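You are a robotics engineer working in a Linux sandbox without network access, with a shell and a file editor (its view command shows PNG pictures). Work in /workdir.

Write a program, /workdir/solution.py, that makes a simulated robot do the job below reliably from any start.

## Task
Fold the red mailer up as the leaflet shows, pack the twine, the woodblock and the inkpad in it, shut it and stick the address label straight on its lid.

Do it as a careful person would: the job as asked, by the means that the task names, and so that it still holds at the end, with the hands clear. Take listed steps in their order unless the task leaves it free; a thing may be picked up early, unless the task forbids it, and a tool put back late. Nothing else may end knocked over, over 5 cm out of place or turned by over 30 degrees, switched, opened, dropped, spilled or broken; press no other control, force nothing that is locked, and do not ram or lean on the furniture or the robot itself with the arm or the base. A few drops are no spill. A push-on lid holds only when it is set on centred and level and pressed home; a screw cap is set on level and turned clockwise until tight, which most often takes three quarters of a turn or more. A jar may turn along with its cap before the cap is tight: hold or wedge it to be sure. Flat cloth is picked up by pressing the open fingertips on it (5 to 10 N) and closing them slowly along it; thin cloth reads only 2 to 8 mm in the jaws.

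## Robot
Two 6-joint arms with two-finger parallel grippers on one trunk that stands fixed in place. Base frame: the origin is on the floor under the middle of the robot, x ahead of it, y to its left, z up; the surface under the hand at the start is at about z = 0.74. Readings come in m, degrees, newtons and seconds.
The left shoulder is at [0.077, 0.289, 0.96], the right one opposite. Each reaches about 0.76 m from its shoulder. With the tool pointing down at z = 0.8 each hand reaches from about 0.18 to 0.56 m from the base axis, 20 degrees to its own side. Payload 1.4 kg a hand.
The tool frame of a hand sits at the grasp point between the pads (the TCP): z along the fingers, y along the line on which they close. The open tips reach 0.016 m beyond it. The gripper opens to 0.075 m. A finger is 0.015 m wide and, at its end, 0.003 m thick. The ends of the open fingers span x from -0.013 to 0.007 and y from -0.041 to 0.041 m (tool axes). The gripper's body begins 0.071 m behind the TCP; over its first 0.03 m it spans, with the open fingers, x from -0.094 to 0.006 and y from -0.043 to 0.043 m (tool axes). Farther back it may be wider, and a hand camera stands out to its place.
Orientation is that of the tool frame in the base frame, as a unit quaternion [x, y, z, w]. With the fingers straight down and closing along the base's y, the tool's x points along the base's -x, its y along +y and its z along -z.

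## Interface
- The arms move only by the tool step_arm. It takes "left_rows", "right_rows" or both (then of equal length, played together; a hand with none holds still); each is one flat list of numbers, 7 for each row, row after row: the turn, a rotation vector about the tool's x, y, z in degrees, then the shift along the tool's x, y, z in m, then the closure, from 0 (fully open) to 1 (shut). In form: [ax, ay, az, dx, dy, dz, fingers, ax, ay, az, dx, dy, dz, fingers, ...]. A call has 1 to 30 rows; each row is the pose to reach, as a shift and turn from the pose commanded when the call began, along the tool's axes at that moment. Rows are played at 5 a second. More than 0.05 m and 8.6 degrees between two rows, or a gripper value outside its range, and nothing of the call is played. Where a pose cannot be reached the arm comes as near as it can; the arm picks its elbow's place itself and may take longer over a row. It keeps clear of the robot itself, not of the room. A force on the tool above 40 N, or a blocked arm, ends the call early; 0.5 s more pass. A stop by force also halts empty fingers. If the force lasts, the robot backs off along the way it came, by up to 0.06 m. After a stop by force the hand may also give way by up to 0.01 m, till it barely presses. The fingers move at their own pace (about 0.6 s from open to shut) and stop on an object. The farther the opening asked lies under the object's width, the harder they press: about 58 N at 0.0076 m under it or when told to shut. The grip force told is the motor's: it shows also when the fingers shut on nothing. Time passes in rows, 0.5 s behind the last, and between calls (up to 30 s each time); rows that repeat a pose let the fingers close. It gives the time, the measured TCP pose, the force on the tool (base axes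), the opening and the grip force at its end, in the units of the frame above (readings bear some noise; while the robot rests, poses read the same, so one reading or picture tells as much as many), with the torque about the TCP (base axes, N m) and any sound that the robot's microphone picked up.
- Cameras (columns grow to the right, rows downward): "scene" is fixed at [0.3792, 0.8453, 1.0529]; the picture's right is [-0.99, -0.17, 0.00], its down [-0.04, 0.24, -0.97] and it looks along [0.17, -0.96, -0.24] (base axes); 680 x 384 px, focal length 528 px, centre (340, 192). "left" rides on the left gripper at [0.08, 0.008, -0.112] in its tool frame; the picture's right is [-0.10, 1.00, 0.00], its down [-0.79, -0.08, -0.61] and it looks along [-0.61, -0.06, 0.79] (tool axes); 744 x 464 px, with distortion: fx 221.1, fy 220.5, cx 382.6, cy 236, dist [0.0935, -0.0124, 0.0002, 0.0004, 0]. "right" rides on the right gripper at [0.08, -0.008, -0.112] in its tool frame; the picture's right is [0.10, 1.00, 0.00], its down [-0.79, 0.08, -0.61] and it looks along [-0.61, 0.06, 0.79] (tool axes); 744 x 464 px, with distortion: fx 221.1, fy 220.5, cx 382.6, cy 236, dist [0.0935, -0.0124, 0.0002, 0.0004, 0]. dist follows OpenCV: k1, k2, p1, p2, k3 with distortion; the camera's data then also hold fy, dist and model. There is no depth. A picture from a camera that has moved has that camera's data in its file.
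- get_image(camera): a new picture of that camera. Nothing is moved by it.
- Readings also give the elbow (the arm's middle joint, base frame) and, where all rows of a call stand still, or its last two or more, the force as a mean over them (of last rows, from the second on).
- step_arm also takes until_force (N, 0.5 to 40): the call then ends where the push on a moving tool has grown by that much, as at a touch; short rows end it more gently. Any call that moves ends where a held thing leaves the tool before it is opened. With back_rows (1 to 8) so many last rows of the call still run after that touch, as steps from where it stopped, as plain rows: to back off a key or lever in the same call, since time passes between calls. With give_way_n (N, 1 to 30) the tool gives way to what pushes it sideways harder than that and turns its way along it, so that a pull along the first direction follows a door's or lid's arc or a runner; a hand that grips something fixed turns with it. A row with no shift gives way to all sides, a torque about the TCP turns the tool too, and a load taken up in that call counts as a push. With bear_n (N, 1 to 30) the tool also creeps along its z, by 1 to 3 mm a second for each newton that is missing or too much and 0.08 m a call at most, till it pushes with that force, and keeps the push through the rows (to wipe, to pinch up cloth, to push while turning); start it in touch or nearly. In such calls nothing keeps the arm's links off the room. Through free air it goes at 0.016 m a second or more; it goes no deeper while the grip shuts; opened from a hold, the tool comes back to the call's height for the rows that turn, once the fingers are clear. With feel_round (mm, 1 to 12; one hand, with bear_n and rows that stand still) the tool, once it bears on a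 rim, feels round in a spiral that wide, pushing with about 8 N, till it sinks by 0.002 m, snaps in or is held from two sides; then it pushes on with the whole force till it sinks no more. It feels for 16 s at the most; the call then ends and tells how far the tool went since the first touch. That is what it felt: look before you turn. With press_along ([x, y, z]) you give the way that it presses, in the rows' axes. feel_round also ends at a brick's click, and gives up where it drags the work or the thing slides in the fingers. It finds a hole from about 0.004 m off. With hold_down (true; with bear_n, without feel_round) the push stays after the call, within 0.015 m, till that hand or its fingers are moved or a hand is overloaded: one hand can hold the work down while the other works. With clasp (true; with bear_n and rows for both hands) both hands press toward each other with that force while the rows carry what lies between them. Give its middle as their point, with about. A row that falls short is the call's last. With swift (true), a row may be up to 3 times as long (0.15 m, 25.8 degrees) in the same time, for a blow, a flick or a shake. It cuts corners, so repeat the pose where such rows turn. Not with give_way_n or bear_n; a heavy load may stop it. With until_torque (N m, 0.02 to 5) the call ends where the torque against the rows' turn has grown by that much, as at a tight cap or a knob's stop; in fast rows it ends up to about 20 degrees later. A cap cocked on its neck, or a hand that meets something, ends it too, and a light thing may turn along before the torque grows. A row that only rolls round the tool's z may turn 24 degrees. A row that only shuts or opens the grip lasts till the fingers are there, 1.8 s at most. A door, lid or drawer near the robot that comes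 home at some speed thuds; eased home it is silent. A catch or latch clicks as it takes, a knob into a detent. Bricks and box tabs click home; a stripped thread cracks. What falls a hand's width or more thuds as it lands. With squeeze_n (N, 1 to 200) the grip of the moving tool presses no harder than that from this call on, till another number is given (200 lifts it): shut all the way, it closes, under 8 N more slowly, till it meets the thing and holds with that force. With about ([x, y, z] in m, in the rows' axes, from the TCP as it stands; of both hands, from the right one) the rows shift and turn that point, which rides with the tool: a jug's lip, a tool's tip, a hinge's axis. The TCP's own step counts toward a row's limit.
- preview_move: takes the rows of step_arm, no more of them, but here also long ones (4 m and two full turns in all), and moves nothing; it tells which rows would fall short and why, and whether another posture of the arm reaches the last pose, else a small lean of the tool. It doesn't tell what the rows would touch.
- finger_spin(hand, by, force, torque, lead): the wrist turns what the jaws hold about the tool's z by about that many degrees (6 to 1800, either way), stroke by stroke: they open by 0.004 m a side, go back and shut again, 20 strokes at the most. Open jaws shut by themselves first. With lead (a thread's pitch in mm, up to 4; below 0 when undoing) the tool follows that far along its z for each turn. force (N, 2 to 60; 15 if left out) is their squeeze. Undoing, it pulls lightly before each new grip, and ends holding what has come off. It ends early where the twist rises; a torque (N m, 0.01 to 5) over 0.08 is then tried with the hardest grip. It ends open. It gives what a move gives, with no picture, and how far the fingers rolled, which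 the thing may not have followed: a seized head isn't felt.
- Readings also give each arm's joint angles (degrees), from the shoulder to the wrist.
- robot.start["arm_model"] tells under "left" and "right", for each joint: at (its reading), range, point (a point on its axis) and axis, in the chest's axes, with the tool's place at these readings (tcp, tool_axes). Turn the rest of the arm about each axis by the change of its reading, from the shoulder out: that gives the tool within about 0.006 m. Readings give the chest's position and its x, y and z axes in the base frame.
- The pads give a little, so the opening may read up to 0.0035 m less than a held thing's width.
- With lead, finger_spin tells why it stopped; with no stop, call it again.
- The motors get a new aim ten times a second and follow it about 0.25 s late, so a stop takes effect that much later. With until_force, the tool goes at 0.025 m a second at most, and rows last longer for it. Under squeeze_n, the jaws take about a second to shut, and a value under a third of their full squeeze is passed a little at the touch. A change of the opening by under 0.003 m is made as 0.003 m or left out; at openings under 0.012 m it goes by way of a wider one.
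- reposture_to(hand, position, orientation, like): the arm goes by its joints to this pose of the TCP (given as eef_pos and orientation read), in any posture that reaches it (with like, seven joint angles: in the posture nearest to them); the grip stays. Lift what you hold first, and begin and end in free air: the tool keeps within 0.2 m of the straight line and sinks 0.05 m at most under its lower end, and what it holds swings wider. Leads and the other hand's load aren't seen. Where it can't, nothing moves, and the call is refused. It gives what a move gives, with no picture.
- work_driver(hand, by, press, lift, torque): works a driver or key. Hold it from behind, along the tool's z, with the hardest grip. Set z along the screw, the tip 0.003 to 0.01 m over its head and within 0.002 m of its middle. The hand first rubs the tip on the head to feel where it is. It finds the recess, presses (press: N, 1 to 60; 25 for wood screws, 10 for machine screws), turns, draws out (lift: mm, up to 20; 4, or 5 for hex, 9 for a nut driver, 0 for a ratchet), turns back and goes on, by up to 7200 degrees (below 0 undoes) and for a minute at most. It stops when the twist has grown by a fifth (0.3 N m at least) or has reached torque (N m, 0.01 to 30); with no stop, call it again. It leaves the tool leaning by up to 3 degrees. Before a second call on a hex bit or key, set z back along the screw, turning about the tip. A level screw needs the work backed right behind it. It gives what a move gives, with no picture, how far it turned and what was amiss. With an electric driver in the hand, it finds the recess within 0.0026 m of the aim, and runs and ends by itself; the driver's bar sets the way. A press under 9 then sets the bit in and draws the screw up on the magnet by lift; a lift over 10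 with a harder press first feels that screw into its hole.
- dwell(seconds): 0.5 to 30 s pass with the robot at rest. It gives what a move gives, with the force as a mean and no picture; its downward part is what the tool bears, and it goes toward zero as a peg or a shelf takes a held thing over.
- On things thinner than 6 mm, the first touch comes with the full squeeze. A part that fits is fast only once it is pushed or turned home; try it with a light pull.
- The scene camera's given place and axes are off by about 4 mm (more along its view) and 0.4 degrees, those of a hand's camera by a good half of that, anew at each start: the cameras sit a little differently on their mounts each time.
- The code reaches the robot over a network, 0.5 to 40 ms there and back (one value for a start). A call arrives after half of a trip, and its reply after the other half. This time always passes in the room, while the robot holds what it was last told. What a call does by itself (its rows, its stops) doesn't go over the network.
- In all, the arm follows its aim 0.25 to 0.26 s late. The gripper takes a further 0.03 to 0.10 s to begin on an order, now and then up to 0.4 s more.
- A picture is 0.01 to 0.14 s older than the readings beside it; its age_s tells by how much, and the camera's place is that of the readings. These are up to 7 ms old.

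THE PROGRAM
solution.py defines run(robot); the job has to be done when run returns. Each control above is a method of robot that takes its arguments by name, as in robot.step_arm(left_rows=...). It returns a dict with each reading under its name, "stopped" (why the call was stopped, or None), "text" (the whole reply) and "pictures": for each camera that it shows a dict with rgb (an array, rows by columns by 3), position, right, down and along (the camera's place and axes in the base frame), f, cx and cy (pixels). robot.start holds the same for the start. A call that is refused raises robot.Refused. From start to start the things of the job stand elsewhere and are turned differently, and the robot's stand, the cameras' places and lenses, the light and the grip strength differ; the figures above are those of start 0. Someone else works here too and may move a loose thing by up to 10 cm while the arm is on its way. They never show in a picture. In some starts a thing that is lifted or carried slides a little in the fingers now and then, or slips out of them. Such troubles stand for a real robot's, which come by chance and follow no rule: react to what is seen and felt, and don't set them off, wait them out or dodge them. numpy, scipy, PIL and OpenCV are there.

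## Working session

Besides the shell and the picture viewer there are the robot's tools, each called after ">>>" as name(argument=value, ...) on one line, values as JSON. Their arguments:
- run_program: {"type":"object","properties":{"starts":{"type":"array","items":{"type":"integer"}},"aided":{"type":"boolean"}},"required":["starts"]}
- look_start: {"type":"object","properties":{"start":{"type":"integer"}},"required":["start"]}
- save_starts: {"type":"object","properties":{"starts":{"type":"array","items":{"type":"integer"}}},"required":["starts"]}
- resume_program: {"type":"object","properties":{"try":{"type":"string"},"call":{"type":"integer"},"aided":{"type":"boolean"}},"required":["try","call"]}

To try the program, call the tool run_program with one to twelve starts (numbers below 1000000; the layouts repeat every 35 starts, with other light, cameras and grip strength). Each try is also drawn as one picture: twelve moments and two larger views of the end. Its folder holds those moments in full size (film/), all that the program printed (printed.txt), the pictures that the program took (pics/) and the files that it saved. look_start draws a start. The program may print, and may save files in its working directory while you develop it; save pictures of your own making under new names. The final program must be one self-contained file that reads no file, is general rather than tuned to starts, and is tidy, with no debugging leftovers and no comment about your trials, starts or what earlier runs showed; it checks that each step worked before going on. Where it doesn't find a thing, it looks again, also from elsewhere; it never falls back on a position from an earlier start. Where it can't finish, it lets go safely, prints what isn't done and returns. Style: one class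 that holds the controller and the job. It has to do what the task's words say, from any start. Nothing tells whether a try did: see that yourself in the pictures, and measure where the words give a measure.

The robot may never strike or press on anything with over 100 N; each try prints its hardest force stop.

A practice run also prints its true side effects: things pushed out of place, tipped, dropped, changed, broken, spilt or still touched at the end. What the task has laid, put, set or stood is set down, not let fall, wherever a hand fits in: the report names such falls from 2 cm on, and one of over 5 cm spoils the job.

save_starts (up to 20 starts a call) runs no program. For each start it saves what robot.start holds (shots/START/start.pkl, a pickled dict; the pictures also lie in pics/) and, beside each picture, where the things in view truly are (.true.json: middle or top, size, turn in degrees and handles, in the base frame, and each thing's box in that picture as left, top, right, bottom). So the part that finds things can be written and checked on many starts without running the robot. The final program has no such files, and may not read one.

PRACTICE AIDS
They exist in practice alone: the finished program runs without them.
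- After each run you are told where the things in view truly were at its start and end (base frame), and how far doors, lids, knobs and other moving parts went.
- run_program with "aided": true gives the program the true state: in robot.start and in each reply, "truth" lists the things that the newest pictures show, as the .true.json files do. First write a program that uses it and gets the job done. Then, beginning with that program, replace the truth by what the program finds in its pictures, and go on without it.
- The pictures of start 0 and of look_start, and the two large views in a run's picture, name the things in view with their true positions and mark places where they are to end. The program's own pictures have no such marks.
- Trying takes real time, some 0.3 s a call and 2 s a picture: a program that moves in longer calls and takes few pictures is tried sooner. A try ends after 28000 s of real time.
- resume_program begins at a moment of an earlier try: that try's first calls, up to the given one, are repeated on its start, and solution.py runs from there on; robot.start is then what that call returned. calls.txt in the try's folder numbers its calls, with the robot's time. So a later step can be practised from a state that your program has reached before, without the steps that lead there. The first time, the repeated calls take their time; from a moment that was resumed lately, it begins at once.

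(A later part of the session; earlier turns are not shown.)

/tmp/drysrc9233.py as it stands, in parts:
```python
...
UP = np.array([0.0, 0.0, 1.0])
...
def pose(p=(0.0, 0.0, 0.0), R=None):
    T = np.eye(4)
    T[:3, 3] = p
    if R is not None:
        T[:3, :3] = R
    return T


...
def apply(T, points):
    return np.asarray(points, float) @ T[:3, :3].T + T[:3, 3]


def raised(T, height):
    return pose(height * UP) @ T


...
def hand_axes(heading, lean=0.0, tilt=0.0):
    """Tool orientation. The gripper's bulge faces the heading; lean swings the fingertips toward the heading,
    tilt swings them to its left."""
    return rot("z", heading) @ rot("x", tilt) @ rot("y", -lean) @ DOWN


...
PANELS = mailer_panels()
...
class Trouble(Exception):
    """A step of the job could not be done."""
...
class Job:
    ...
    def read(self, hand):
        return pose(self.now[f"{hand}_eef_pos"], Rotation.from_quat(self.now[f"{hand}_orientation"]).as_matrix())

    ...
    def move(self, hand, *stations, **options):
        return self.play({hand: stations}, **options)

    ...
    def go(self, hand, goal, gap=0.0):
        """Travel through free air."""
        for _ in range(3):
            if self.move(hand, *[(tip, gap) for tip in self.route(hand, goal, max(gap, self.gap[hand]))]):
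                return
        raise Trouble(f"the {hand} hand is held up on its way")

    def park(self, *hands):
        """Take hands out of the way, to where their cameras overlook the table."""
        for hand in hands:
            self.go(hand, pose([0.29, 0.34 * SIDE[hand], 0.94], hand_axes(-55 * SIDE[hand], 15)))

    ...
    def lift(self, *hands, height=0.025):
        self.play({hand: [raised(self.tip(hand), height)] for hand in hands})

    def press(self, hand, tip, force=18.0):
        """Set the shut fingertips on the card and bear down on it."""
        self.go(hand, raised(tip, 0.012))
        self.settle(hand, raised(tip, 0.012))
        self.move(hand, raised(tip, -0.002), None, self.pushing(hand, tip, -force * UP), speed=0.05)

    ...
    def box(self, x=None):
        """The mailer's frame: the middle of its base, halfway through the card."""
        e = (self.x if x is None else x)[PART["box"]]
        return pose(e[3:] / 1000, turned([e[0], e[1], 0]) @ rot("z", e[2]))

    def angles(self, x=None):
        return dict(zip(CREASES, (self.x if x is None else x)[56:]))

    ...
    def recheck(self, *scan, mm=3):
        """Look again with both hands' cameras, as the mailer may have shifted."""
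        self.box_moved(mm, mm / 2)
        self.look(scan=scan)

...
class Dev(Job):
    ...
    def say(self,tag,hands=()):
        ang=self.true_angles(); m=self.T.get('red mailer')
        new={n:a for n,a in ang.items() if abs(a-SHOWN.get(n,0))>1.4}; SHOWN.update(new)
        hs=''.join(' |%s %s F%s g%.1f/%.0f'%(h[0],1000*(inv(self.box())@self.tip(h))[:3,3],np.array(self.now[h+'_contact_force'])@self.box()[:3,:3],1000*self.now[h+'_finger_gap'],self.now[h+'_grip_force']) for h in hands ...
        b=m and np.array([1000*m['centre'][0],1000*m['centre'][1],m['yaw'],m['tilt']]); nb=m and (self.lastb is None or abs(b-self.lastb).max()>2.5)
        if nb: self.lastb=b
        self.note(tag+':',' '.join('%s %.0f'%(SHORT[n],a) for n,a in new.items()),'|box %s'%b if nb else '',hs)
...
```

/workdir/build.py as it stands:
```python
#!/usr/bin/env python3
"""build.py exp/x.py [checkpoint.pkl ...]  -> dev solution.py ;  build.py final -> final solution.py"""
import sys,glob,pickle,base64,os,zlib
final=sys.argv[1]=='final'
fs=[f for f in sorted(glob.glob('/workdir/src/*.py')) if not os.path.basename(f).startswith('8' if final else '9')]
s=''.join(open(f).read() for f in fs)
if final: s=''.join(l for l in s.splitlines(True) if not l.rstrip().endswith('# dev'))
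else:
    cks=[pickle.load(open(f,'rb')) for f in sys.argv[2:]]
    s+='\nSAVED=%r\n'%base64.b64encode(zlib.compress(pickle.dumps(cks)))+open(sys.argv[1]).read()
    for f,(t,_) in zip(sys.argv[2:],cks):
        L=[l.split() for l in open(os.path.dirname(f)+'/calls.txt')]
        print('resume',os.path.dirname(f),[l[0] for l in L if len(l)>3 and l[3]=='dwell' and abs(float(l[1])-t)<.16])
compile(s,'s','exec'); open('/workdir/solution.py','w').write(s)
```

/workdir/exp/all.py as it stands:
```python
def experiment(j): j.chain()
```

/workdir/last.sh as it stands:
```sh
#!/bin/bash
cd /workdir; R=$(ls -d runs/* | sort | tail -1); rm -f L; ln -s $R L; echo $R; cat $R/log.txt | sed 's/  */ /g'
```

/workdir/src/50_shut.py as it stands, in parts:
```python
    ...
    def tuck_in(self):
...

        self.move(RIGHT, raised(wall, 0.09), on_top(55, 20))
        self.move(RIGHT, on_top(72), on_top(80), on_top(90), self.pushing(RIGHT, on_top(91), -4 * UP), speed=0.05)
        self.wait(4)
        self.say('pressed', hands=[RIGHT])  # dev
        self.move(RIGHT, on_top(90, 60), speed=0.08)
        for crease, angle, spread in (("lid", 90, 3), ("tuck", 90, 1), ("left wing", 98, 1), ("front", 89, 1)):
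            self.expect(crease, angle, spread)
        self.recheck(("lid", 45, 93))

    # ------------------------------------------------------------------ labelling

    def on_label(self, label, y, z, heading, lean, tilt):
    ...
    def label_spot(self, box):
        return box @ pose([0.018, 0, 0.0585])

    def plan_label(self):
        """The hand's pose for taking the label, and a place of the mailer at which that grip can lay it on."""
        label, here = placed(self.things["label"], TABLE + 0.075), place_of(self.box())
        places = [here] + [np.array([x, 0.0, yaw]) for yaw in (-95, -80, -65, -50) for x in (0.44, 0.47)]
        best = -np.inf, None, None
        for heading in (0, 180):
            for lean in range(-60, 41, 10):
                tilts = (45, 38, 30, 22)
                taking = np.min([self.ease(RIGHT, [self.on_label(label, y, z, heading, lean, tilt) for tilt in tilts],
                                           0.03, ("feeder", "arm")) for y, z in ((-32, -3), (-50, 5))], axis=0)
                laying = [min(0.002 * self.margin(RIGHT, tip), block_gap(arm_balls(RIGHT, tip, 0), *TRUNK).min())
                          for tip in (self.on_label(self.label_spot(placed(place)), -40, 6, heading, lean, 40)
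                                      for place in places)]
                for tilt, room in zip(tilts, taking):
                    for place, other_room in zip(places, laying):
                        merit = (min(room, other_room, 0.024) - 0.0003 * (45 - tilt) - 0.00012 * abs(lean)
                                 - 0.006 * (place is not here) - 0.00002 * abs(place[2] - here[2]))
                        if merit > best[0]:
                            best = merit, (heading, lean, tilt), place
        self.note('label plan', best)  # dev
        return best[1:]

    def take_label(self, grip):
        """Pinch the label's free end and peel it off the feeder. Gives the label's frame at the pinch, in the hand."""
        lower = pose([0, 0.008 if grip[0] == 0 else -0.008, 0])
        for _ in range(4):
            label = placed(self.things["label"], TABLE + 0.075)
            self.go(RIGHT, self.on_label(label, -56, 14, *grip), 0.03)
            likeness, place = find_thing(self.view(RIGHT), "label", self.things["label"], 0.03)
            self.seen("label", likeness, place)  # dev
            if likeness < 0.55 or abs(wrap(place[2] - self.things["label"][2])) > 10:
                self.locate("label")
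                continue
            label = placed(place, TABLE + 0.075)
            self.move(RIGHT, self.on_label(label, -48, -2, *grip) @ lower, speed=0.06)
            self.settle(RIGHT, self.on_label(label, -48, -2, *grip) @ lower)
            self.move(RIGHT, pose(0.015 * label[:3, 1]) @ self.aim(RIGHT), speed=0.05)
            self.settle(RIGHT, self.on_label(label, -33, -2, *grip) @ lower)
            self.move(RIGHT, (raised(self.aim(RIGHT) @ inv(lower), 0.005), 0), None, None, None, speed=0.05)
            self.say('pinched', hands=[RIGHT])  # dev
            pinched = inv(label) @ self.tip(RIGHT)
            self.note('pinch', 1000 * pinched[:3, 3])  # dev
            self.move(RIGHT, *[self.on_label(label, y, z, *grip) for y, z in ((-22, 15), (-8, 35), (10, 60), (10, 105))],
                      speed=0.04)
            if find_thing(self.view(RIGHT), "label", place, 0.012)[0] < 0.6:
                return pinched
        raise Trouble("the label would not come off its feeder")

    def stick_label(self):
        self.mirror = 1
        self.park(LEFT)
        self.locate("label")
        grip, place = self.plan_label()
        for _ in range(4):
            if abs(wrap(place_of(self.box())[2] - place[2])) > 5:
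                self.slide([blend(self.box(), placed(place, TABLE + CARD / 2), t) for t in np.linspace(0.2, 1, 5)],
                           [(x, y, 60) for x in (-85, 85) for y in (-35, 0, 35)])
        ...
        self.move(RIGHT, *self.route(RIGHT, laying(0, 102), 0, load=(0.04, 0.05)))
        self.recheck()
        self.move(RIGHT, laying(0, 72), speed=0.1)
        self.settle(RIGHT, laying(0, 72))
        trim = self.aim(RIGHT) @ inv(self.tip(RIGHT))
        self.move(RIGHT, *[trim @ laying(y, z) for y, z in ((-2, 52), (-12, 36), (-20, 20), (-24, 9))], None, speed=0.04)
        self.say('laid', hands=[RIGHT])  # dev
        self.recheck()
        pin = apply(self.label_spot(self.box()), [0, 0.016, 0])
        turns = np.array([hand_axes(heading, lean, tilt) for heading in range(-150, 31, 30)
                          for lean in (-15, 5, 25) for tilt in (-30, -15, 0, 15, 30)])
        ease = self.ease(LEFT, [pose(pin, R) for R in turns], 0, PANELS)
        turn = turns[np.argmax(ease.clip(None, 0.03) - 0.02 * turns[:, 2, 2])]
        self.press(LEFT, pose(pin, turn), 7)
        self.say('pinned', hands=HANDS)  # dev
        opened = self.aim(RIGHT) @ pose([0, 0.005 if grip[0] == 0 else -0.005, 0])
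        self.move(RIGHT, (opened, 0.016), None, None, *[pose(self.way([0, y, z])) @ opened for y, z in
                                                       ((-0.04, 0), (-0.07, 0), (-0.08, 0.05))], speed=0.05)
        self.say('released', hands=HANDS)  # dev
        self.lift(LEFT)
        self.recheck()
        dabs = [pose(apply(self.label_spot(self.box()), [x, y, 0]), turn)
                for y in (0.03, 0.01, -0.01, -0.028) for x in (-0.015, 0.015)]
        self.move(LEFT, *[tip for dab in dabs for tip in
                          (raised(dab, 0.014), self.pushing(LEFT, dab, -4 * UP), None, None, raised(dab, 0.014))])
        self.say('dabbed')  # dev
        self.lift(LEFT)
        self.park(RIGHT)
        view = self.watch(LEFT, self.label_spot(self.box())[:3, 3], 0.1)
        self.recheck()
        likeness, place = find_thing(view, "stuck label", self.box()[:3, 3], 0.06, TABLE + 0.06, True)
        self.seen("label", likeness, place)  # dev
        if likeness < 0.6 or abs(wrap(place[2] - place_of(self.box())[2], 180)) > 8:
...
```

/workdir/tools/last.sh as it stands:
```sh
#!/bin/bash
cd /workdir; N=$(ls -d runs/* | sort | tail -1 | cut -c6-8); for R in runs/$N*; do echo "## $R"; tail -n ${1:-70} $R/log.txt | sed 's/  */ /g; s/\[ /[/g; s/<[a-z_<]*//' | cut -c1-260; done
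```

```bash
cd /workdir; cat tools/from.sh; cat src/80_dev.py; cat tools/dry.py; cat tools/dryall.sh; ls runs/063_start7; cat /tmp/dryall.txt
```

```text
#!/bin/bash
# from.sh stage [run glob] : logs from a stage on
cd /workdir; N=${2:-$(ls -d runs/* | sort | tail -1 | cut -c6-8)*}
for R in runs/$N; do echo "## $R"; if grep -q "===== $1 " $R/log.txt; then sed -n "/===== $1 /,\$p" $R/log.txt; else tail -n 14 $R/log.txt; fi | sed 's/  */ /g; s/\[ /[/g; s/<[a-z_<]*//' | cut -c1-260; done
import pickle, base64, time, traceback, sys, io, zlib
np.set_printoptions(precision=0, suppress=True, linewidth=220, formatter={'float':lambda v:'%.0f'%v})
TRUE_NAME={'front':'front wall','back':'back wall','lid':'lid','tuck':'tuck flap'}
for _s in ('left','right'):
    TRUE_NAME.update({f'{_s} {a}':f'{_s} {b}' for a,b in {'front ear':'front ear','back ear':'back ear','outer':'outer wall','top':'wall top','inner':'inner wall','wing':'lid wing'}.items()})
SHORT={n:(n if ' ' not in n else n[0].upper()+n.split(' ',1)[1].replace('front ear','fe').replace('back ear','be')) for n in TRUE_NAME}
def draw_model(view, frames, sc=1):
    im=np.ascontiguousarray(view['rgb'].clip(0,255).astype(np.uint8)[:,:,::-1])
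    if sc!=1: im=cv2.resize(im,None,fx=sc,fy=sc,interpolation=cv2.INTER_CUBIC)
    P=np.array([apply(frames[n],p) for n,p in zip(EDGE_PANEL,EDGE_POINT)])
    vis=first_hit(frames,view['pose'][:3,3],P)[1]>0.97
    for u in project(view,P[vis]):
        if np.isfinite(u).all() and abs(u).max()<3000: cv2.circle(im,tuple((((u+.5)*sc-.5)*16).astype(int)),12,(255,255,0),-1,cv2.LINE_AA,4)
    return im
def where(n=2): return '<'.join(f.name for f in traceback.extract_stack()[::-1] if f.name not in ('where','move','play','step_arm','call','look','recheck','<lambda>','fingers','go','legs','<dictcomp>'))[:22]
class Tap:
    def __init__(s,robot,j): s.r=robot; s.j=j; s.start=robot.start; s.Refused=robot.Refused
    def __getattr__(s,name):
        def call(**k):
            o=getattr(s.r,name)(**k); j=s.j
            if name!='get_image': j.T={}
            j.T.update({t['name']:t for t in o.get('truth',[])}); j.TT.update(j.T)
            if name!='get_image':
                extra=[l for l in o['text'].split('\n') if not l.startswith(('left_','right_','chest','time_s')) and 'joints allow' not in l and 'so far' not in l and 'mean' not in l]
                if extra: print('   !![%.0f]'%o['time_s'],' / '.join(extra).replace('the commanded pose is now the measured one','').replace('approached as far as the arm can','').replace('(the readings are from after the stop)','')[:200],where())
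            return o
        return call
class Dev(Job):
    warn=False; n=0; stage=0; lastb=None
    def true_angles(self): return {n:self.T['red mailer '+t]['now'] for n,t in TRUE_NAME.items() if 'red mailer '+t in self.T}
    def note(self,*a): print('[%.0f]'%self.now['time_s'],*a)
    def seen(self,name,like,place):
        t=self.TT.get('address label' if name=='label' else name)
        e='' if not t else 'err %s %.0f z%.0f tilt%s'%(1000*(place[:2]-t['centre'][:2]),wrap(place[2]-t['yaw'],{'twine':1,'inkpad':90,'woodblock':180}.get(name,360)),1000*t['centre'][2],t['tilt'])
        self.note(' seen',name,'%.2f'%like,1000*place[:2],e)
    def view(self,camera,picture=None):
        v=super().view(camera,picture); self.n+=1; v['n']=self.n
        VIEWS.append({k:a for k,a in v.items() if k not in('rgb','straight','robot')}|{'jpg':cv2.imencode('.jpg',v['rgb'][:,:,::-1].clip(0,255).astype(np.uint8),[1,95])[1],'t':self.now['time_s'],'T':dict(self.T)})
        return v
    def look(self,*c,scan=()):
        x0,c0=self.x.copy(),self.cov.copy()
        V=super().look(*c,scan=scan); m=self.T.get('red mailer'); A=self.true_angles(); e=self.angles()
        LOOKS.append(dict(n=[v['n'] for v in V],x0=x0,cov0=c0,x=self.x.copy(),scan=scan,T=dict(self.T),t=self.now['time_s'],where=where()))
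        d=m and (place_of(self.box())-[*m['centre'][:2],m['yaw']])*[1000,1000,1]
        bad=' '.join('%s %.0f/%.0f'%(SHORT[n],e[n],a) for n,a in A.items() if abs(e[n]-a)>8 and 'top' not in n and 'inner' not in n or n in [s[0] for s in scan])
        if bad or m and (max(abs(d[:2]))>7 or abs(wrap(d[2]))>2): self.note(' look#%d'%V[0]['n'],where(),'err',d,bad)
        return V
    def show_map(self,V):
        O=np.array([sample(v['rgb'],project(v,MAP)) for v in V]); M=self.map
        im=np.take_along_axis(O,((O[...,0]-O[...,2])/(O.sum(-1)+30)*O[...,0]+.05*O[...,0]).argmax(0)[None,...,None],0)[0].clip(0,255).astype(np.uint8)[:,:,::-1].copy()
        im[abs(M['edge'])<.003]=255,0,0; im[abs(M['low']-.005)<.003]=0,160,0; im[abs(M['tall']+.005)<.003]=255,0,255
        cv2.imwrite('map.jpg',im.transpose(1,0,2)[::-1,::-1])
    def say(self,tag,hands=()):
        ang=self.true_angles(); m=self.T.get('red mailer')
        new={n:a for n,a in ang.items() if abs(a-SHOWN.get(n,0))>1.4}; SHOWN.update(new)
        hs=''.join(' |%s %s F%s g%.1f/%.0f'%(h[0],1000*(inv(self.box())@self.tip(h))[:3,3],np.array(self.now[h+'_contact_force'])@self.box()[:3,:3],1000*self.now[h+'_finger_gap'],self.now[h+'_grip_force']) for h in hands)
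        b=m and np.array([1000*m['centre'][0],1000*m['centre'][1],m['yaw'],m['tilt']]); nb=m and (self.lastb is None or abs(b-self.lastb).max()>2.5)
        if nb: self.lastb=b
        self.note(tag+':',' '.join('%s %.0f'%(SHORT[n],a) for n,a in new.items()),'|box %s'%b if nb else '',hs)
    def legs(self,h,st,sp):
        T=[x[0] if isinstance(x,tuple) else x for x in st]; T=[arm_angles(h,self.as_read(h,t)) for t in T if t is not None]
        if T and min(e[1] for e in T)<1: self.note('REACH',h,*min(T,key=lambda e:e[1]),where())
        return super().legs(h,st,sp)
    def save(self,tag):
        d={k:v for k,v in self.__dict__.items() if k not in('robot','now')}
        self.now=self.robot.dwell(seconds=0.5)
        pickle.dump((self.now['time_s'],d),open(f'ck_{tag}.pkl','wb'))
    def load(self):
        t=self.now['time_s']; tt,d=min(pickle.loads(zlib.decompress(base64.b64decode(SAVED))),key=lambda e:abs(e[0]-t))
        self.__dict__.update(d)
    def chain(self,stop=99):
        for i,(name,step) in enumerate(self.steps()):
            if self.stage<=i<stop:
                self.note('=====',i,name,'real %.0f'%(time.time()-T0)); step(); self.stage=i+1; self.save('%02d'%(i+1))
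        if stop==99: self.clear_hands(); self.note('DONE')
def run(robot):
    global T0
    j=Dev(robot); T0=time.time(); j.robot=Tap(robot,j); j.T={t['name']:t for t in robot.start.get('truth',[])}; j.TT=dict(j.T)
    if robot.start['time_s']>0.5: j.load()
    try: experiment(j)
    except Exception as e: j.note('EXC',repr(e),[f'{f.name}: {f.line[:60]}' for f in traceback.extract_tb(e.__traceback__)[1:] if f.name not in ('move','play','rows_to','chain','<dictcomp>')][-3:])
    for c in (*HANDS,'scene'): cv2.imwrite(f'end_{c}.jpg',draw_model(j.view(c),panel_frames(j.box(),j.angles())))
    SHOWN.clear(); j.say('END real %.0f'%(time.time()-T0))
    m=j.TT.get('red mailer')
    if m: print('  rel',*['%s %s %.0f t%d'%(n[:3],1000*apply(inv(placed([*m['centre'][:2],m['yaw']])),j.TT[n]['centre']),wrap(j.TT[n]['yaw']-m['yaw']),j.TT[n]['tilt']) for n in (*GOODS,'address label') if n in j.TT])
    pickle.dump((VIEWS,LOOKS),open('looks.pkl','wb'))
    sys.stdout=_out; open('log.txt','w').write(_log.getvalue())
SHOWN={};VIEWS=[];LOOKS=[]
_out=sys.stdout;_log=sys.stdout=io.StringIO()
"""Kinematic dry run of the chain on saved layouts: dry.py first_stage last_stage layouts..."""
import sys,pickle,numpy as np,glob,os,traceback,time,re
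sys.path.insert(0,'/workdir'); from tools.lay import layout
src=''.join(open(f).read() for f in sorted(glob.glob('/workdir/src/*.py')) if os.path.basename(f)[0]!='9'); open('/tmp/drysrc%d.py'%os.getpid(),'w').write(src)
exec(compile(src,'/tmp/drysrc%d.py'%os.getpid(),'exec'),globals()); sys.stdout=_out; cv2.setNumThreads(1)
ALL=pickle.load(open('/tmp/all.pkl','rb')); V=os.environ.get('V')
REC=[];i=0
class R:
    def __init__(s,n): s.start=pickle.load(open(f'/workdir/shots/{n}/start.pkl','rb')); s.t=0
    def step_arm(s,**k):
        s.t+=len(k.get('left_rows') or k.get('right_rows'))/35+.5; return s.dwell(0)
    def dwell(s,seconds): s.t+=seconds; return dict(s.start,time_s=s.t,text='click',**{h+'_finger_gap':max(.0065,j.gap[h]) for h in HANDS})
class D(Dev):
    def read(s,h): return s.cmd[h] if hasattr(s,'cmd') else Job.read(s,h)
    def say(s,*a,**k): pass
    seen=save=say
    def note(s,*a):
        if V or a[0] in('REACH','drag') or a[0]=='site' and float(a[2])<.012 or a[0]=='label plan' and a[1][0]<.012: Dev.note(s,*a)
        elif a[0]=='aside': print(a[1][0]+('' if float(a[3].split()[1])>.04 else '(room%s)'%a[3].split()[1])+('' if float(a[3].split()[3])>.004 else '-drag'))
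    def view(s,*a): return {"rgb":np.zeros(1)}
    def look(s,*c,scan=()):
        for c in scan:
            if c in (('front',0,40),('tuck',0,30)): s.expect(c[0],10,1)
        return [None]
    def holds(s,n): return True
    def pushing(s,h,tip,*a):
        T=Job.pushing(s,h,tip,*a); m=s.margin(h,T)
        if m<3: print('   PUSHMARGIN %.0f'%m,h,arm_angles(h,s.as_read(h,T))[0],where())
        return tip
    def play(s,paths,speed=.24,**k):
        if os.environ.get('REC') and not any(f.name in('go','carry') for f in traceback.extract_stack()):
          for h,st in paths.items():
            for x in st:
                x=x[0] if isinstance(x,tuple) else x
                if x is not None: REC.append((i,h,where(),inv(s.box())@x))
        if V:
          for h,st in paths.items():
            rows=s.rows_to(h,s.legs(h,st,speed)); B=np.array([arm_balls(h,s.real(h,T),g) for T,g in rows]); B=B[:,B[0,:,3]>.0135]
            near={n:round(1000*g.min()) for n,g in s.gaps(h,B).items() if g.min()<(-.006 if n in PANELS else .002)}
            m=min(arm_angles(h,T)[1] for T,g in rows)
            if near or m<6: print('   CLOSE[%.0f]'%s.now['time_s'],h[0],near,'m%.0f'%m,where())
        return Job.play(s,paths,speed,**k)
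def find_thing(v,name,c,half,*a):
    if name=='stuck label': return 1,place_of(j.label_spot(j.box()))
    return (0 if half<.02 else 1),j.things.get(name,np.zeros(3)).copy()
a,b=map(int,sys.argv[1:3])
for n in map(int,sys.argv[3:]):
    print('## layout',n); j=D(R(n)); T=layout(n); pl=lambda k:np.array([*T[k]['centre'][:2],T[k]['yaw']])
    j.things={k:pl(k) for k in GOODS}|{'label':pl('address label')}; j.box_moved(1,1,pl('red mailer'))
    feeder = placed(j.things["label"], TABLE + 0.0375) @ pose([0, 0.031, 0]); j.blocks["feeder"] = feeder, np.array([0.06, 0.072, 0.038])
    known = (blank_gap(j.box(), MAP) < 0.02) | (np.linalg.norm(MAP - feeder[:3, 3], axis=-1) < 0.15)
    for k in GOODS: known |= np.linalg.norm(MAP[..., :2] - j.things[k][:2], axis=-1) < 0.05
    x=j.x; j.x=ALL[n][1]; views=[Job.view(j,c,p) for c,p in j.robot.start['pictures'].items()]; j.x=x
    j.map=map_table(views,np.array([j.box()[:2, 3], *(j.things[k][:2] for k in GOODS)]), known); j.park(*HANDS)
    if os.environ.get('REC'):
        j.sites={k:np.array(v[0]) for k,v in SITES.items()}; j.box_moved(1,1,j.sites['walls'])
        j.things.update(twine=np.array([.585,.335,0]),inkpad=np.array([.5,.32,0]),woodblock=np.array([.6,.26,0]))
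    try:
        for i,(name,step) in enumerate(j.steps()):
            if a<=i<=b:
                t0=time.time(); step()
                if V: print('== done',i,name,'cpu %.0f sim %.0f'%(time.time()-t0,j.robot.t))
    except Exception as e: print('EXC',name,repr(e),[f'{f.name}: {f.line[:80 if V else 0]}' for f in traceback.extract_tb(e.__traceback__)[1:] if f.name not in ('move','play','rows_to','<dictcomp>')][-3:])
if REC: pickle.dump(REC,open('/tmp/rec.pkl','wb'))
cd /workdir; (python3 tools/dry.py 1 99 $(seq 0 17) > /tmp/d1.txt 2>&1 &  python3 tools/dry.py 1 99 $(seq 18 34) > /tmp/d2.txt 2>&1; wait); cat /tmp/d1.txt /tmp/d2.txt | sed 's/  */ /g; s/np.float64//; s/\[[0-9]*\] //; s/array//; s/\(\.[0-9][0-9][0-9]\)[0-9]*/\1/g' | tr '\n' ' ' | sed 's/## layout/\n/g' | cut -c1-420
calls.txt
ck_11.pkl
ck_12.pkl
end_left.jpg
end_right.jpg
end_scene.jpg
film
film.png
log.txt
looks.pkl
pics
printed.txt
solution.py
```

```bash
cd /workdir; python3 - <<'E'
p='src/50_shut.py'; s=open(p).read()
s=s.replace("""for y, z in ((-22, 15), (-8, 35), (10, 60), (10, 105))],
                      speed=0.04)""","""for y, z in ((-26, 15), (-24, 35), (-30, 60), (-45, 105))],
                      speed=0.04)
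            self.say('peeled', hands=[RIGHT])  # dev""")
s=s.replace("for y, z in ((-32, -3), (-50, 5))], axis=0)","for y, z in ((-32, -3), (-50, 5), (-28, 35))], axis=0)")
open(p,'w').write(s)
E
python3 build.py exp/all.py runs/063_start7/ck_12.pkl
```

```text
resume runs/063_start7 ['463']
```

>>> resume_program(try="063_start7", call=463, aided=true)

```text
start 7: the program ran to its end; ended at 762 s after 27 calls; force stops 0; side effects: none; picture: runs/064_start7/film.png
truly, at the start (base frame, m): red mailer middle [0.518, -0.2, 0.741], turned 38.0 degrees; twine middle [0.707, 0.089, 0.749], turned -27.0 degrees; red mailer inside top [0.516, -0.197, 0.743], turned 38.0 degrees; woodblock middle [0.548, 0.237, 0.749], turned 62.0 degrees; inkpad middle [0.65, 0.207, 0.749], turned 66.0 degrees; address label middle [0.68, -0.42, 0.815], turned -129.0 degrees; red mailer left lid wing middle [0.336, -0.126, 0.741], turned to 0.0 degrees (shut 90.0, open 0.0); red mailer left back ear middle [0.38, -0.201, 0.741], turned to 0.0 degrees (shut 90.0, open 0.0); red mailer lid middle [0.414, -0.066, 0.741], turned to -0.0 degrees (shut 90.0, open 0.0); red mailer back wall middle [0.466, -0.132, 0.741], turned to -0.0 degrees (shut 90.0, open 0.0); red mailer left outer wall middle [0.426, -0.272, 0.741], turned to -0.0 degrees (shut 90.0, open 0.0); red mailer left wall top middle [0.4, -0.292, 0.741], turned to 0.0 degrees (shut 90.0, open 0.0); red mailer left inner wall middle [0.375, -0.312, 0.741], turned to 0.0 degrees (shut 90.0, open 0.0); red mailer tuck flap middle [0.364, -0.003, 0.741], turned to -0.0 degrees (shut 90.0, open 0.0); red mailer right lid wing middle [0.491, -0.005, 0.741], turned to 0.0 degrees (shut 90.0, open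 0.0); red mailer left front ear middle [0.484, -0.334, 0.741], turned to -0.0 degrees (shut 90.0, open 0.0)
truly, at the end (base frame, m): red mailer middle [0.471, -0.051, 0.741], turned -89.0 degrees; address label middle [0.474, -0.072, 0.8], turned -90.0 degrees; red mailer lid middle [0.472, -0.051, 0.797], turned to 91.3 degrees (shut 90.0, open 0.0); red mailer back wall middle [0.527, -0.05, 0.771], turned to 91.1 degrees (shut 90.0, open 0.0); red mailer right wall top middle [0.473, -0.136, 0.8], turned to 83.4 degrees (shut 90.0, open 0.0); red mailer right lid wing middle [0.473, -0.124, 0.776], turned to 102.2 degrees (shut 90.0, open 0.0); red mailer tuck flap middle [0.417, -0.053, 0.769], turned to 88.2 degrees (shut 90.0, open 0.0); red mailer front wall middle [0.414, -0.053, 0.77], turned to 89.3 degrees (shut 90.0, open 0.0); red mailer left wall top middle [0.469, 0.034, 0.8], turned to 80.8 degrees (shut 90.0, open 0.0); red mailer right inner wall middle [0.473, -0.133, 0.772], turned to 95.8 degrees (shut 90.0, open 0.0); red mailer left lid wing middle [0.47, 0.021, 0.776], turned to 103.3 degrees (shut 90.0, open 0.0); red mailer right outer wall middle [0.473, -0.14, 0.771], turned to 89.6 degrees (shut 90.0, open 0.0); red mailer left inner wall middle [0.469, 0.03, 0.772], turned to 98.4 degrees (shut 90.0, open 0.0); red mailer right front ear middle [0.441, -0.137, 0.769], turned to 89.5 degrees (shut 90.0, open 0.0); red mailer left outer wall middle [0.469, 0.037, 0.771], turned to 89.6 degrees (shut 90.0, open 0.0)
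truly, parts that move: red mailer left lid wing turns from 90 (shut) to 0 (open) degrees: 0 at the start, 0 to 172 on the way, 103.3 at the end; red mailer left back ear turns from 90 (shut) to 0 (open) degrees: 0 at the start, 0 to 0 on the way, 0 at the end; red mailer lid turns from 90 (shut) to 0 (open) degrees: -0 at the start, -16.1 to 91.3 on the way, 91.3 at the end; red mailer back wall turns from 90 (shut) to 0 (open) degrees: -0 at the start, -0 to 91.3 on the way, 91.1 at the end; red mailer left outer wall turns from 90 (shut) to 0 (open) degrees: -0 at the start, -0 to 89.6 on the way, 89.6 at the end; red mailer left wall top turns from 90 (shut) to 0 (open) degrees: 0 at the start, 0 to 80.8 on the way, 80.8 at the end; red mailer left inner wall turns from 90 (shut) to 0 (open) degrees: 0 at the start, 0 to 98.6 on the way, 98.4 at the end; red mailer tuck flap turns from 90 (shut) to 0 (open) degrees: -0 at the start, -0.2 to 116 on the way, 88.2 at the end
```

```bash
cd /workdir; bash tools/last.sh 40; cat /tmp/d1.txt /tmp/d2.txt | wc
```

```text
## runs/064_start7
[715] ===== 12 stick the label on real 0
[727] seen label 0.85 [683 -417] err [3 3] 1 z815 tilt0
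[727] label plan (np.float64(0.024), (180, 0, 45), array([0, -0, -88]))
[732] seen label 0.87 [684 -420] err [4 0] 1 z815 tilt0
[735] pinched: back 91 Rfe 90 Rbe 90 Router 90 Rtop 83 Rinner 96 Rwing 102 |r [361 176 82] F[0 3 1] g0.3/50
[735] pinch [0 -28 9]
[739] peeled: |r [349 163 176] F[1 0 -0] g0.3/51
[747] laid: front 89 lid 91 tuck 88 Louter 90 Ltop 81 Linner 98 Lwing 103 |r [20 -23 67] F[1 -0 0] g0.3/50
[756] pinned: |box [471 -51 -89 0] |l [18 14 59] F[3 6 9] g0.0/37 |r [21 -21 66] F[2 1 0] g0.3/50
[760] released: |l [18 14 58] F[1 3 9] g0.0/37 |r [20 -97 119] F[-0 1 -3] g16.3/0
[760] REACH left [35 71 27 64 67 -14] 0.9642954408566826 lift
[760] REACH left [36 78 14 68 68 -14] -24.114967091825868 stick_label
[760] EXC Trouble('the left arm cannot reach that far') ['legs: return super().legs(h,st,sp)', 'legs: goal = last if tip is None else within_reach(hand, self.as_r', 'within_reach: raise Trouble(f"the {hand} arm cannot reach that far")']
[760] END real 87: front 89 back 91 lid 91 tuck 88 Louter 90 Ltop 81 Linner 98 Lwing 103 Rfe 90 Router 90 Rtop 83 Rinner 96 Rwing 102 
 rel twi [19 27 12] 85 t0 woo [-30 -3 12] 92 t0 ink [24 -21 12] -177 t0 add [21 3 60] -1 t2
      0       0       0
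```

View /workdir/runs/064_start7/film.png

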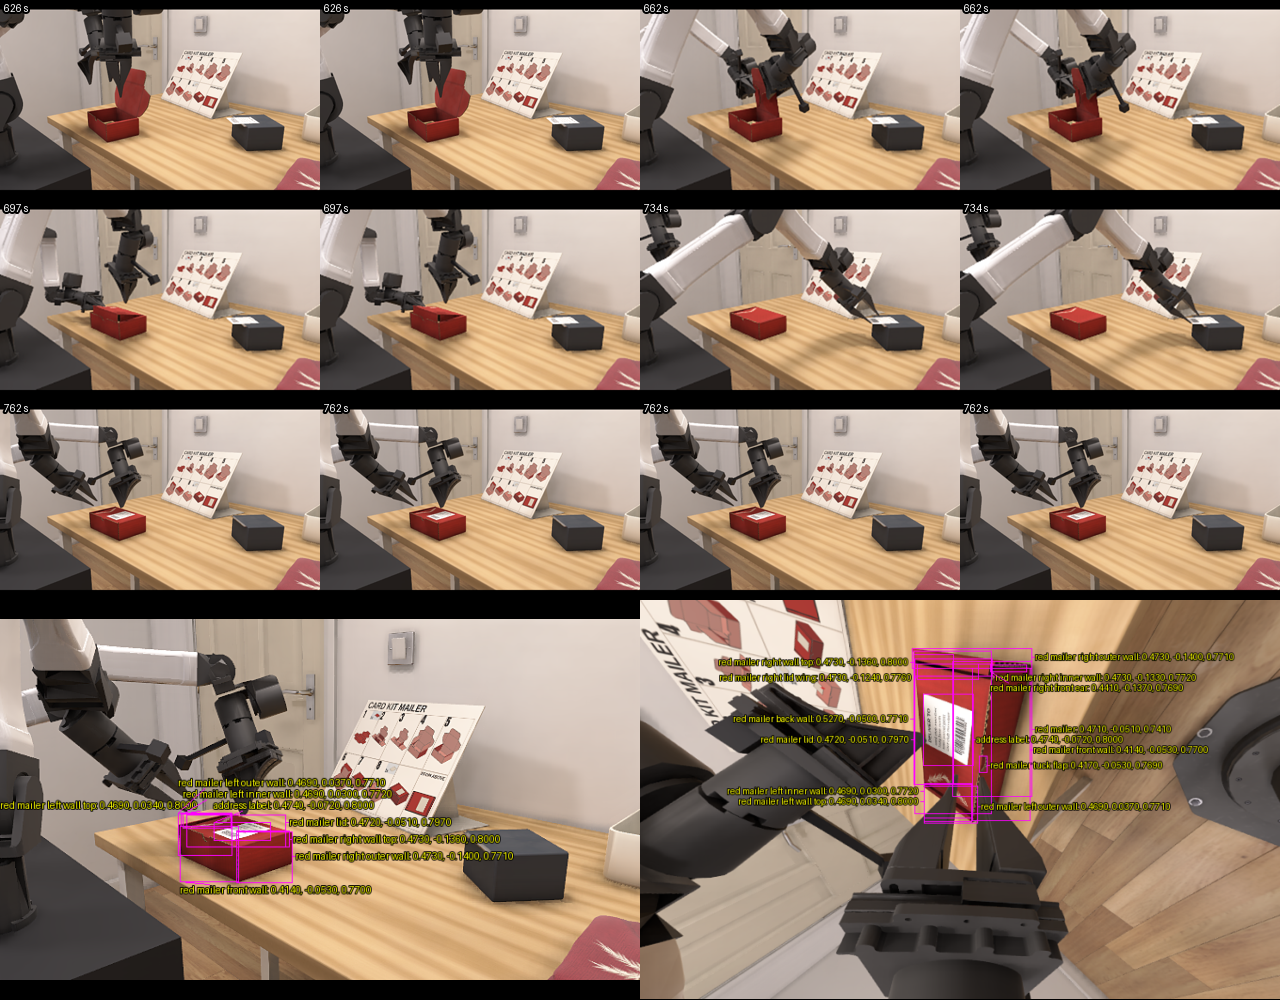

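```bash
cd /workdir; python3 - <<'E'
p='src/50_shut.py'; s=open(p).read()
a=s.index("        pin = apply(self.label_spot(self.box()), [0, 0.016, 0])")
b=s.index("        self.say('pinned'")
s=s[:a]+"        self.press(LEFT, self.dabs([(0, 0.016)])[0], 7)\n"+s[b:]
a=s.index("        self.lift(LEFT)\n        self.recheck()\n        dabs = [")
b=s.index("        self.move(LEFT, *[tip for dab in dabs")
s=s[:a]+"""        self.lift(LEFT)
        self.recheck()
        self.park(RIGHT)
        dabs = self.dabs([(x, y) for y in (0.03, 0.01, -0.01, -0.028) for x in (-0.015, 0.015)])
        self.go(LEFT, raised(dabs[0], 0.025))
"""+s[b:]
s=s.replace("""        self.lift(LEFT)
        self.park(RIGHT)
        view =""","""        self.lift(LEFT)
        view =""")
s=s.replace("""    def stick_label(self):""","""    def dabs(self, points):
        \"\"\"Poses of the left fingertips on points of the label, turned so that the arm has most room.\"\"\"
        points = apply(self.label_spot(self.box()), np.c_[points, np.zeros(len(points))])
        turns = np.array([hand_axes(heading, lean, tilt) for heading in range(-150, 31, 30)
                          for lean in (-15, 5, 25) for tilt in (-30, -15, 0, 15, 30)])
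        ease = np.min([self.ease(LEFT, [pose(point, R) for R in turns], 0, PANELS)
                       for point in (*points, points[0] + 0.025 * UP)], axis=0)
        return [pose(point, turns[np.argmax(ease.clip(None, 0.03) - 0.02 * turns[:, 2, 2])]) for point in points]

    def stick_label(self):""")
open(p,'w').write(s)
E
python3 build.py exp/all.py runs/063_start7/ck_12.pkl
```

```text
resume runs/063_start7 ['463']
```

>>> resume_program(try="063_start7", call=463, aided=true)

```text
start 7: the program ran to its end; ended at 794 s after 41 calls; force stops 0; side effects: none; picture: runs/065_start7/film.png
truly, at the start (base frame, m): red mailer middle [0.518, -0.2, 0.741], turned 38.0 degrees; twine middle [0.707, 0.089, 0.749], turned -27.0 degrees; red mailer inside top [0.516, -0.197, 0.743], turned 38.0 degrees; woodblock middle [0.548, 0.237, 0.749], turned 62.0 degrees; inkpad middle [0.65, 0.207, 0.749], turned 66.0 degrees; address label middle [0.68, -0.42, 0.815], turned -129.0 degrees; red mailer left lid wing middle [0.336, -0.126, 0.741], turned to 0.0 degrees (shut 90.0, open 0.0); red mailer left back ear middle [0.38, -0.201, 0.741], turned to 0.0 degrees (shut 90.0, open 0.0); red mailer lid middle [0.414, -0.066, 0.741], turned to -0.0 degrees (shut 90.0, open 0.0); red mailer back wall middle [0.466, -0.132, 0.741], turned to -0.0 degrees (shut 90.0, open 0.0); red mailer left outer wall middle [0.426, -0.272, 0.741], turned to -0.0 degrees (shut 90.0, open 0.0); red mailer left wall top middle [0.4, -0.292, 0.741], turned to 0.0 degrees (shut 90.0, open 0.0); red mailer left inner wall middle [0.375, -0.312, 0.741], turned to 0.0 degrees (shut 90.0, open 0.0); red mailer tuck flap middle [0.364, -0.003, 0.741], turned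 to -0.0 degrees (shut 90.0, open 0.0); red mailer right lid wing middle [0.491, -0.005, 0.741], turned to 0.0 degrees (shut 90.0, open 0.0); red mailer left front ear middle [0.484, -0.334, 0.741], turned to -0.0 degrees (shut 90.0, open 0.0)
truly, at the end (base frame, m): red mailer middle [0.474, -0.053, 0.741], turned -88.0 degrees; address label middle [0.476, -0.071, 0.799], turned -89.0 degrees; red mailer right wall top middle [0.476, -0.138, 0.8], turned to 83.4 degrees (shut 90.0, open 0.0); red mailer right outer wall middle [0.476, -0.141, 0.771], turned to 89.6 degrees (shut 90.0, open 0.0); red mailer front wall middle [0.417, -0.054, 0.77], turned to 89.4 degrees (shut 90.0, open 0.0); red mailer lid middle [0.474, -0.053, 0.797], turned to 91.5 degrees (shut 90.0, open 0.0); red mailer left wall top middle [0.471, 0.033, 0.8], turned to 80.8 degrees (shut 90.0, open 0.0); red mailer left outer wall middle [0.471, 0.036, 0.771], turned to 89.6 degrees (shut 90.0, open 0.0); red mailer left inner wall middle [0.471, 0.029, 0.772], turned to 98.4 degrees (shut 90.0, open 0.0)
truly, parts that move: red mailer left lid wing turns from 90 (shut) to 0 (open) degrees: 0 at the start, 0 to 103.3 on the way, 103.2 at the end; red mailer left back ear turns from 90 (shut) to 0 (open) degrees: 0 at the start, 0 to 0 on the way, 0 at the end; red mailer lid turns from 90 (shut) to 0 (open) degrees: -0 at the start, -0 to 91.5 on the way, 91.5 at the end; red mailer back wall turns from 90 (shut) to 0 (open) degrees: -0 at the start, -0 to 91.1 on the way, 90.9 at the end; red mailer left outer wall turns from 90 (shut) to 0 (open) degrees: -0 at the start, -0 to 89.6 on the way, 89.6 at the end; red mailer left wall top turns from 90 (shut) to 0 (open) degrees: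 0 at the start, 0 to 80.8 on the way, 80.8 at the end; red mailer left inner wall turns from 90 (shut) to 0 (open) degrees: 0 at the start, 0 to 98.4 on the way, 98.4 at the end; red mailer tuck flap turns from 90 (shut) to 0 (open) degrees: -0 at the start, -0 to 88.2 on the way, 88 at the end
```

```bash
cd /workdir; bash tools/last.sh 12; cat /tmp/dryall.txt
```

```text
## runs/065_start7
[732] seen label 0.88 [683 -420] err [3 0] 1 z815 tilt0
[735] pinched: front 89 lid 91 tuck 88 Lfe 90 Louter 90 Ltop 81 Linner 98 Router 90 Rtop 83 Rinner 96 |r [361 176 83] F[-2 6 0] g0.3/50
[735] pinch [-0 -28 10]
[739] peeled: |r [349 162 177] F[2 -8 -0] g0.3/50
[747] laid: back 91 Rfe 90 Rwing 102 |r [19 -23 67] F[0 0 1] g0.3/50
[756] pinned: |box [471 -51 -88 0] |l [15 15 58] F[1 1 9] g0.0/38 |r [20 -22 67] F[1 1 -1] g0.3/50
[760] released: |l [15 15 58] F[-0 0 9] g0.0/37 |r [19 -98 119] F[1 1 -2] g16.3/0
[779] dabbed: Lwing 103 |box [474 -53 -88 0] 
[784] seen label 0.97 [479 -69] err [3 2] -3 z799 tilt2
[794] DONE
[794] END real 130: front 89 back 91 lid 92 tuck 88 Louter 90 Ltop 81 Linner 98 Lwing 103 Router 90 Rtop 83 Rinner 96 
 rel twi [18 24 12] 84 t0 woo [-32 -4 12] 91 t0 ink [21 -25 12] -178 t0 add [18 1 59] -1 t2
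```

```bash
cd /workdir; python3 - <<'E'
from tools.lk import *
R=Run('065_start7')
ks=sorted(R.V); print([(k,R.V[k]['camera'],round(R.V[k]['t'])) for k in ks[-9:]])
import cv2
n=[k for k in ks if R.V[k]['camera']=='left' and 782<R.V[k]['t']<786][0]
im=cv2.imdecode(R.V[n]['jpg'],1); cv2.imwrite('/tmp/o.jpg',cv2.resize(im[100:400,200:560],None,fx=2.5,fy=2.5,interpolation=cv2.INTER_CUBIC))
E
cat /tmp/dryall.txt; ps aux | grep dry.py | head -3
```

```text
[(149, 'right', 747), (150, 'left', 760), (151, 'right', 760), (152, 'left', 784), (153, 'left', 784), (154, 'right', 784), (155, 'left', 794), (156, 'right', 794), (157, 'scene', 794)]
agent     9472  0.0  0.0   4320  2692 ?        S    09:27   0:00 grep dry.py
```

View /tmp/o.jpg

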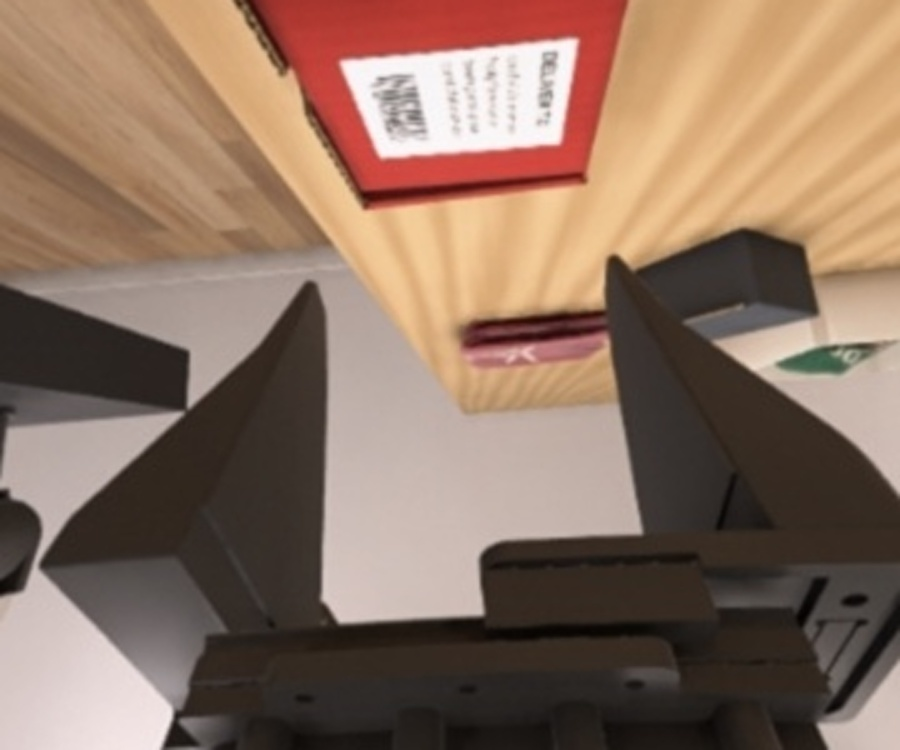

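```bash
cd /workdir; python3 - <<'E'
p='src/50_shut.py'; s=open(p).read()
s=s.replace("""        self.recheck(("lid", 45, 93))
""","""        self.recheck(("lid", 45, 93))
        if self.angles()["lid"] < 82:
            raise Trouble("the lid would not stay shut")
""")
open(p,'w').write(s)
E
while pgrep -f dry.py >/dev/null; do sleep 5; done; cat /tmp/dryall.txt
```

```text
 0 w  PUSHMARGIN 2 left [26 76 28 73 70 55] pushing<stick_label<<m REACH left [26 76 23 77 69 55] -3.149 stick_label<<module> 
 1 t w i  PUSHMARGIN -12 right [41 87 14 80 112 36] pushing<station<pry<ra REACH right [40 86 14 86 119 33] -14.320 pry<raise_front<<modul EXC raise the front wall Trouble('the right arm cannot reach that far') ['legs: ', 'legs: ', 'within_reach: '] 
 2 i w  PUSHMARGIN -11 right [42 87 14 78 112 31] pushing<station<pry<ra REACH right [41 86 14 83 120 28] -12.337 pry<raise_front<<modul EXC raise the front wall Trouble('the right arm cannot reach that far') ['legs: ', 'legs: ', 'within_reach: '] 
 3 w t i 
 4 i label plan ((-0.029), (180, 0, 22), ([0, -0, -105])) 
 5 i t w EXC stick the label on Trouble('there is no free way for the right hand') ['park: ', 'go: ', 'route: '] 
 6 i w EXC stick the label on Trouble('there is no free way for the right hand') ['park: ', 'go: ', 'route: '] 
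 7 w t-drag drag twine 0.014 t  PUSHMARGIN -3 left [29 78 23 70 53 -22] pushing<stick_label<<m REACH left [29 80 14 76 52 -21] -12.303 stick_label<<module> EXC stick the label on Trouble('the left arm cannot reach that far') ['legs: ', 'legs: ', 'within_reach: '] 
 8 t i-drag drag inkpad -0.028 REACH left [7 89 14 24 82 -25] -13.939 drag<set_aside<pack<<m EXC pack the inkpad Trouble('the left arm cannot reach that far') ['legs: ', 'legs: ', 'within_reach: '] 
 9 i t-drag drag twine 0.013 t w-drag drag woodblock 0.033 w 
 10 w t i  PUSHMARGIN 3 right [42 80 28 73 112 37] pushing<station<pry<ra 
 11 w i t 
 12 t i w 
 13 w i t 
 14 t i w  PUSHMARGIN 2 left [26 76 28 73 70 55] pushing<stick_label<<m REACH left [26 76 23 77 69 55] -3.149 stick_label<<module> 
 15 i w-drag drag woodblock 0.024 w REACH left [1 75 21 70 90 1] -5.041 put_down<transfer<set_ REACH left [1 72 25 70 90 -2] -0.972 park<lay_ready<<module 
 16 w i  PUSHMARGIN 2 left [26 76 28 73 70 55] pushing<stick_label<<m REACH left [26 76 23 77 69 55] -3.149 stick_label<<module> 
 17 w t i 
 18 t w  PUSHMARGIN 2 left [26 76 28 73 70 55] pushing<stick_label<<m REACH left [26 76 23 77 69 55] -3.149 stick_label<<module> 
 19 t  PUSHMARGIN -12 right [41 87 14 80 112 36] pushing<station<pry<ra REACH right [40 86 14 86 119 33] -14.320 pry<raise_front<<modul EXC raise the front wall Trouble('the right arm cannot reach that far') ['legs: ', 'legs: ', 'within_reach: '] 
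 20 i t w-drag drag woodblock 0.062 w label plan ((-0.027), (180, -60, 45), ([0, 0, -65])) REACH right [57 84 14 106 155 -17] -20.678 stick_label<<module> EXC stick the label on Trouble('the right arm cannot reach that far') ['legs: ', 'legs: ', 'within_reach: '] 
 21 w t  PUSHMARGIN 2 left [26 76 28 73 70 55] pushing<stick_label<<m REACH left [26 76 23 77 69 55] -3.149 stick_label<<module> 
 22 w i 
 23 t w i  PUSHMARGIN 2 left [26 76 28 73 70 55] pushing<stick_label<<m REACH left [26 76 23 77 69 55] -3.149 stick_label<<module> 
 24 site [430 -15 6] 0.006 site [450 165 -95] -0.001 w t 
 25 t  PUSHMARGIN 2 left [26 76 28 73 70 55] pushing<stick_label<<m REACH left [26 76 23 77 69 55] -3.149 stick_label<<module> 
 26 site [410 60 16] -0.001 site [420 165 -85] 0.010 w i  PUSHMARGIN -11 right [46 87 14 78 112 29] pushing<station<pry<ra REACH right [45 86 14 83 120 27] -16.867 pry<raise_front<<modul EXC raise the front wall Trouble('the right arm cannot reach that far') ['legs: ', 'legs: ', 'within_reach: '] 
 27 i w  PUSHMARGIN -12 right [41 87 14 80 112 36] pushing<station<pry<ra REACH right [40 86 14 86 119 33] -14.320 pry<raise_front<<modul EXC raise the front wall Trouble('the right arm cannot reach that far') ['legs: ', 'legs: ', 'within_reach: '] 
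 28 i w t 
 29 i  PUSHMARGIN 2 left [26 76 28 73 70 55] pushing<stick_label<<m REACH left [26 76 23 77 69 55] -3.149 stick_label<<module> 
 30 w i 
 31 w  PUSHMARGIN 2 left [26 76 28 73 70 55] pushing<stick_label<<m REACH left [26 76 23 77 69 55] -3.149 stick_label<<module> 
 32 i w  PUSHMARGIN 2 left [26 76 28 73 70 55] pushing<stick_label<<m REACH left [26 76 23 77 69 55] -3.149 stick_label<<module> 
 33 site [410 -105 6] -0.024 site [420 -30 -85] 0.003 t(room0.012) i(room0.008) w(room0.006) t-drag drag twine 0.007 t-drag drag twine 0.008 t label plan ((0.010), (0, -40, 45), ([0, 0, -80])) REACH left [27 74 26 75 69 56] -0.093 stick_label<<module> 
 34 t i w REACH left [27 74 26 75 69 56] -0.093 stick_label<<module> 
```

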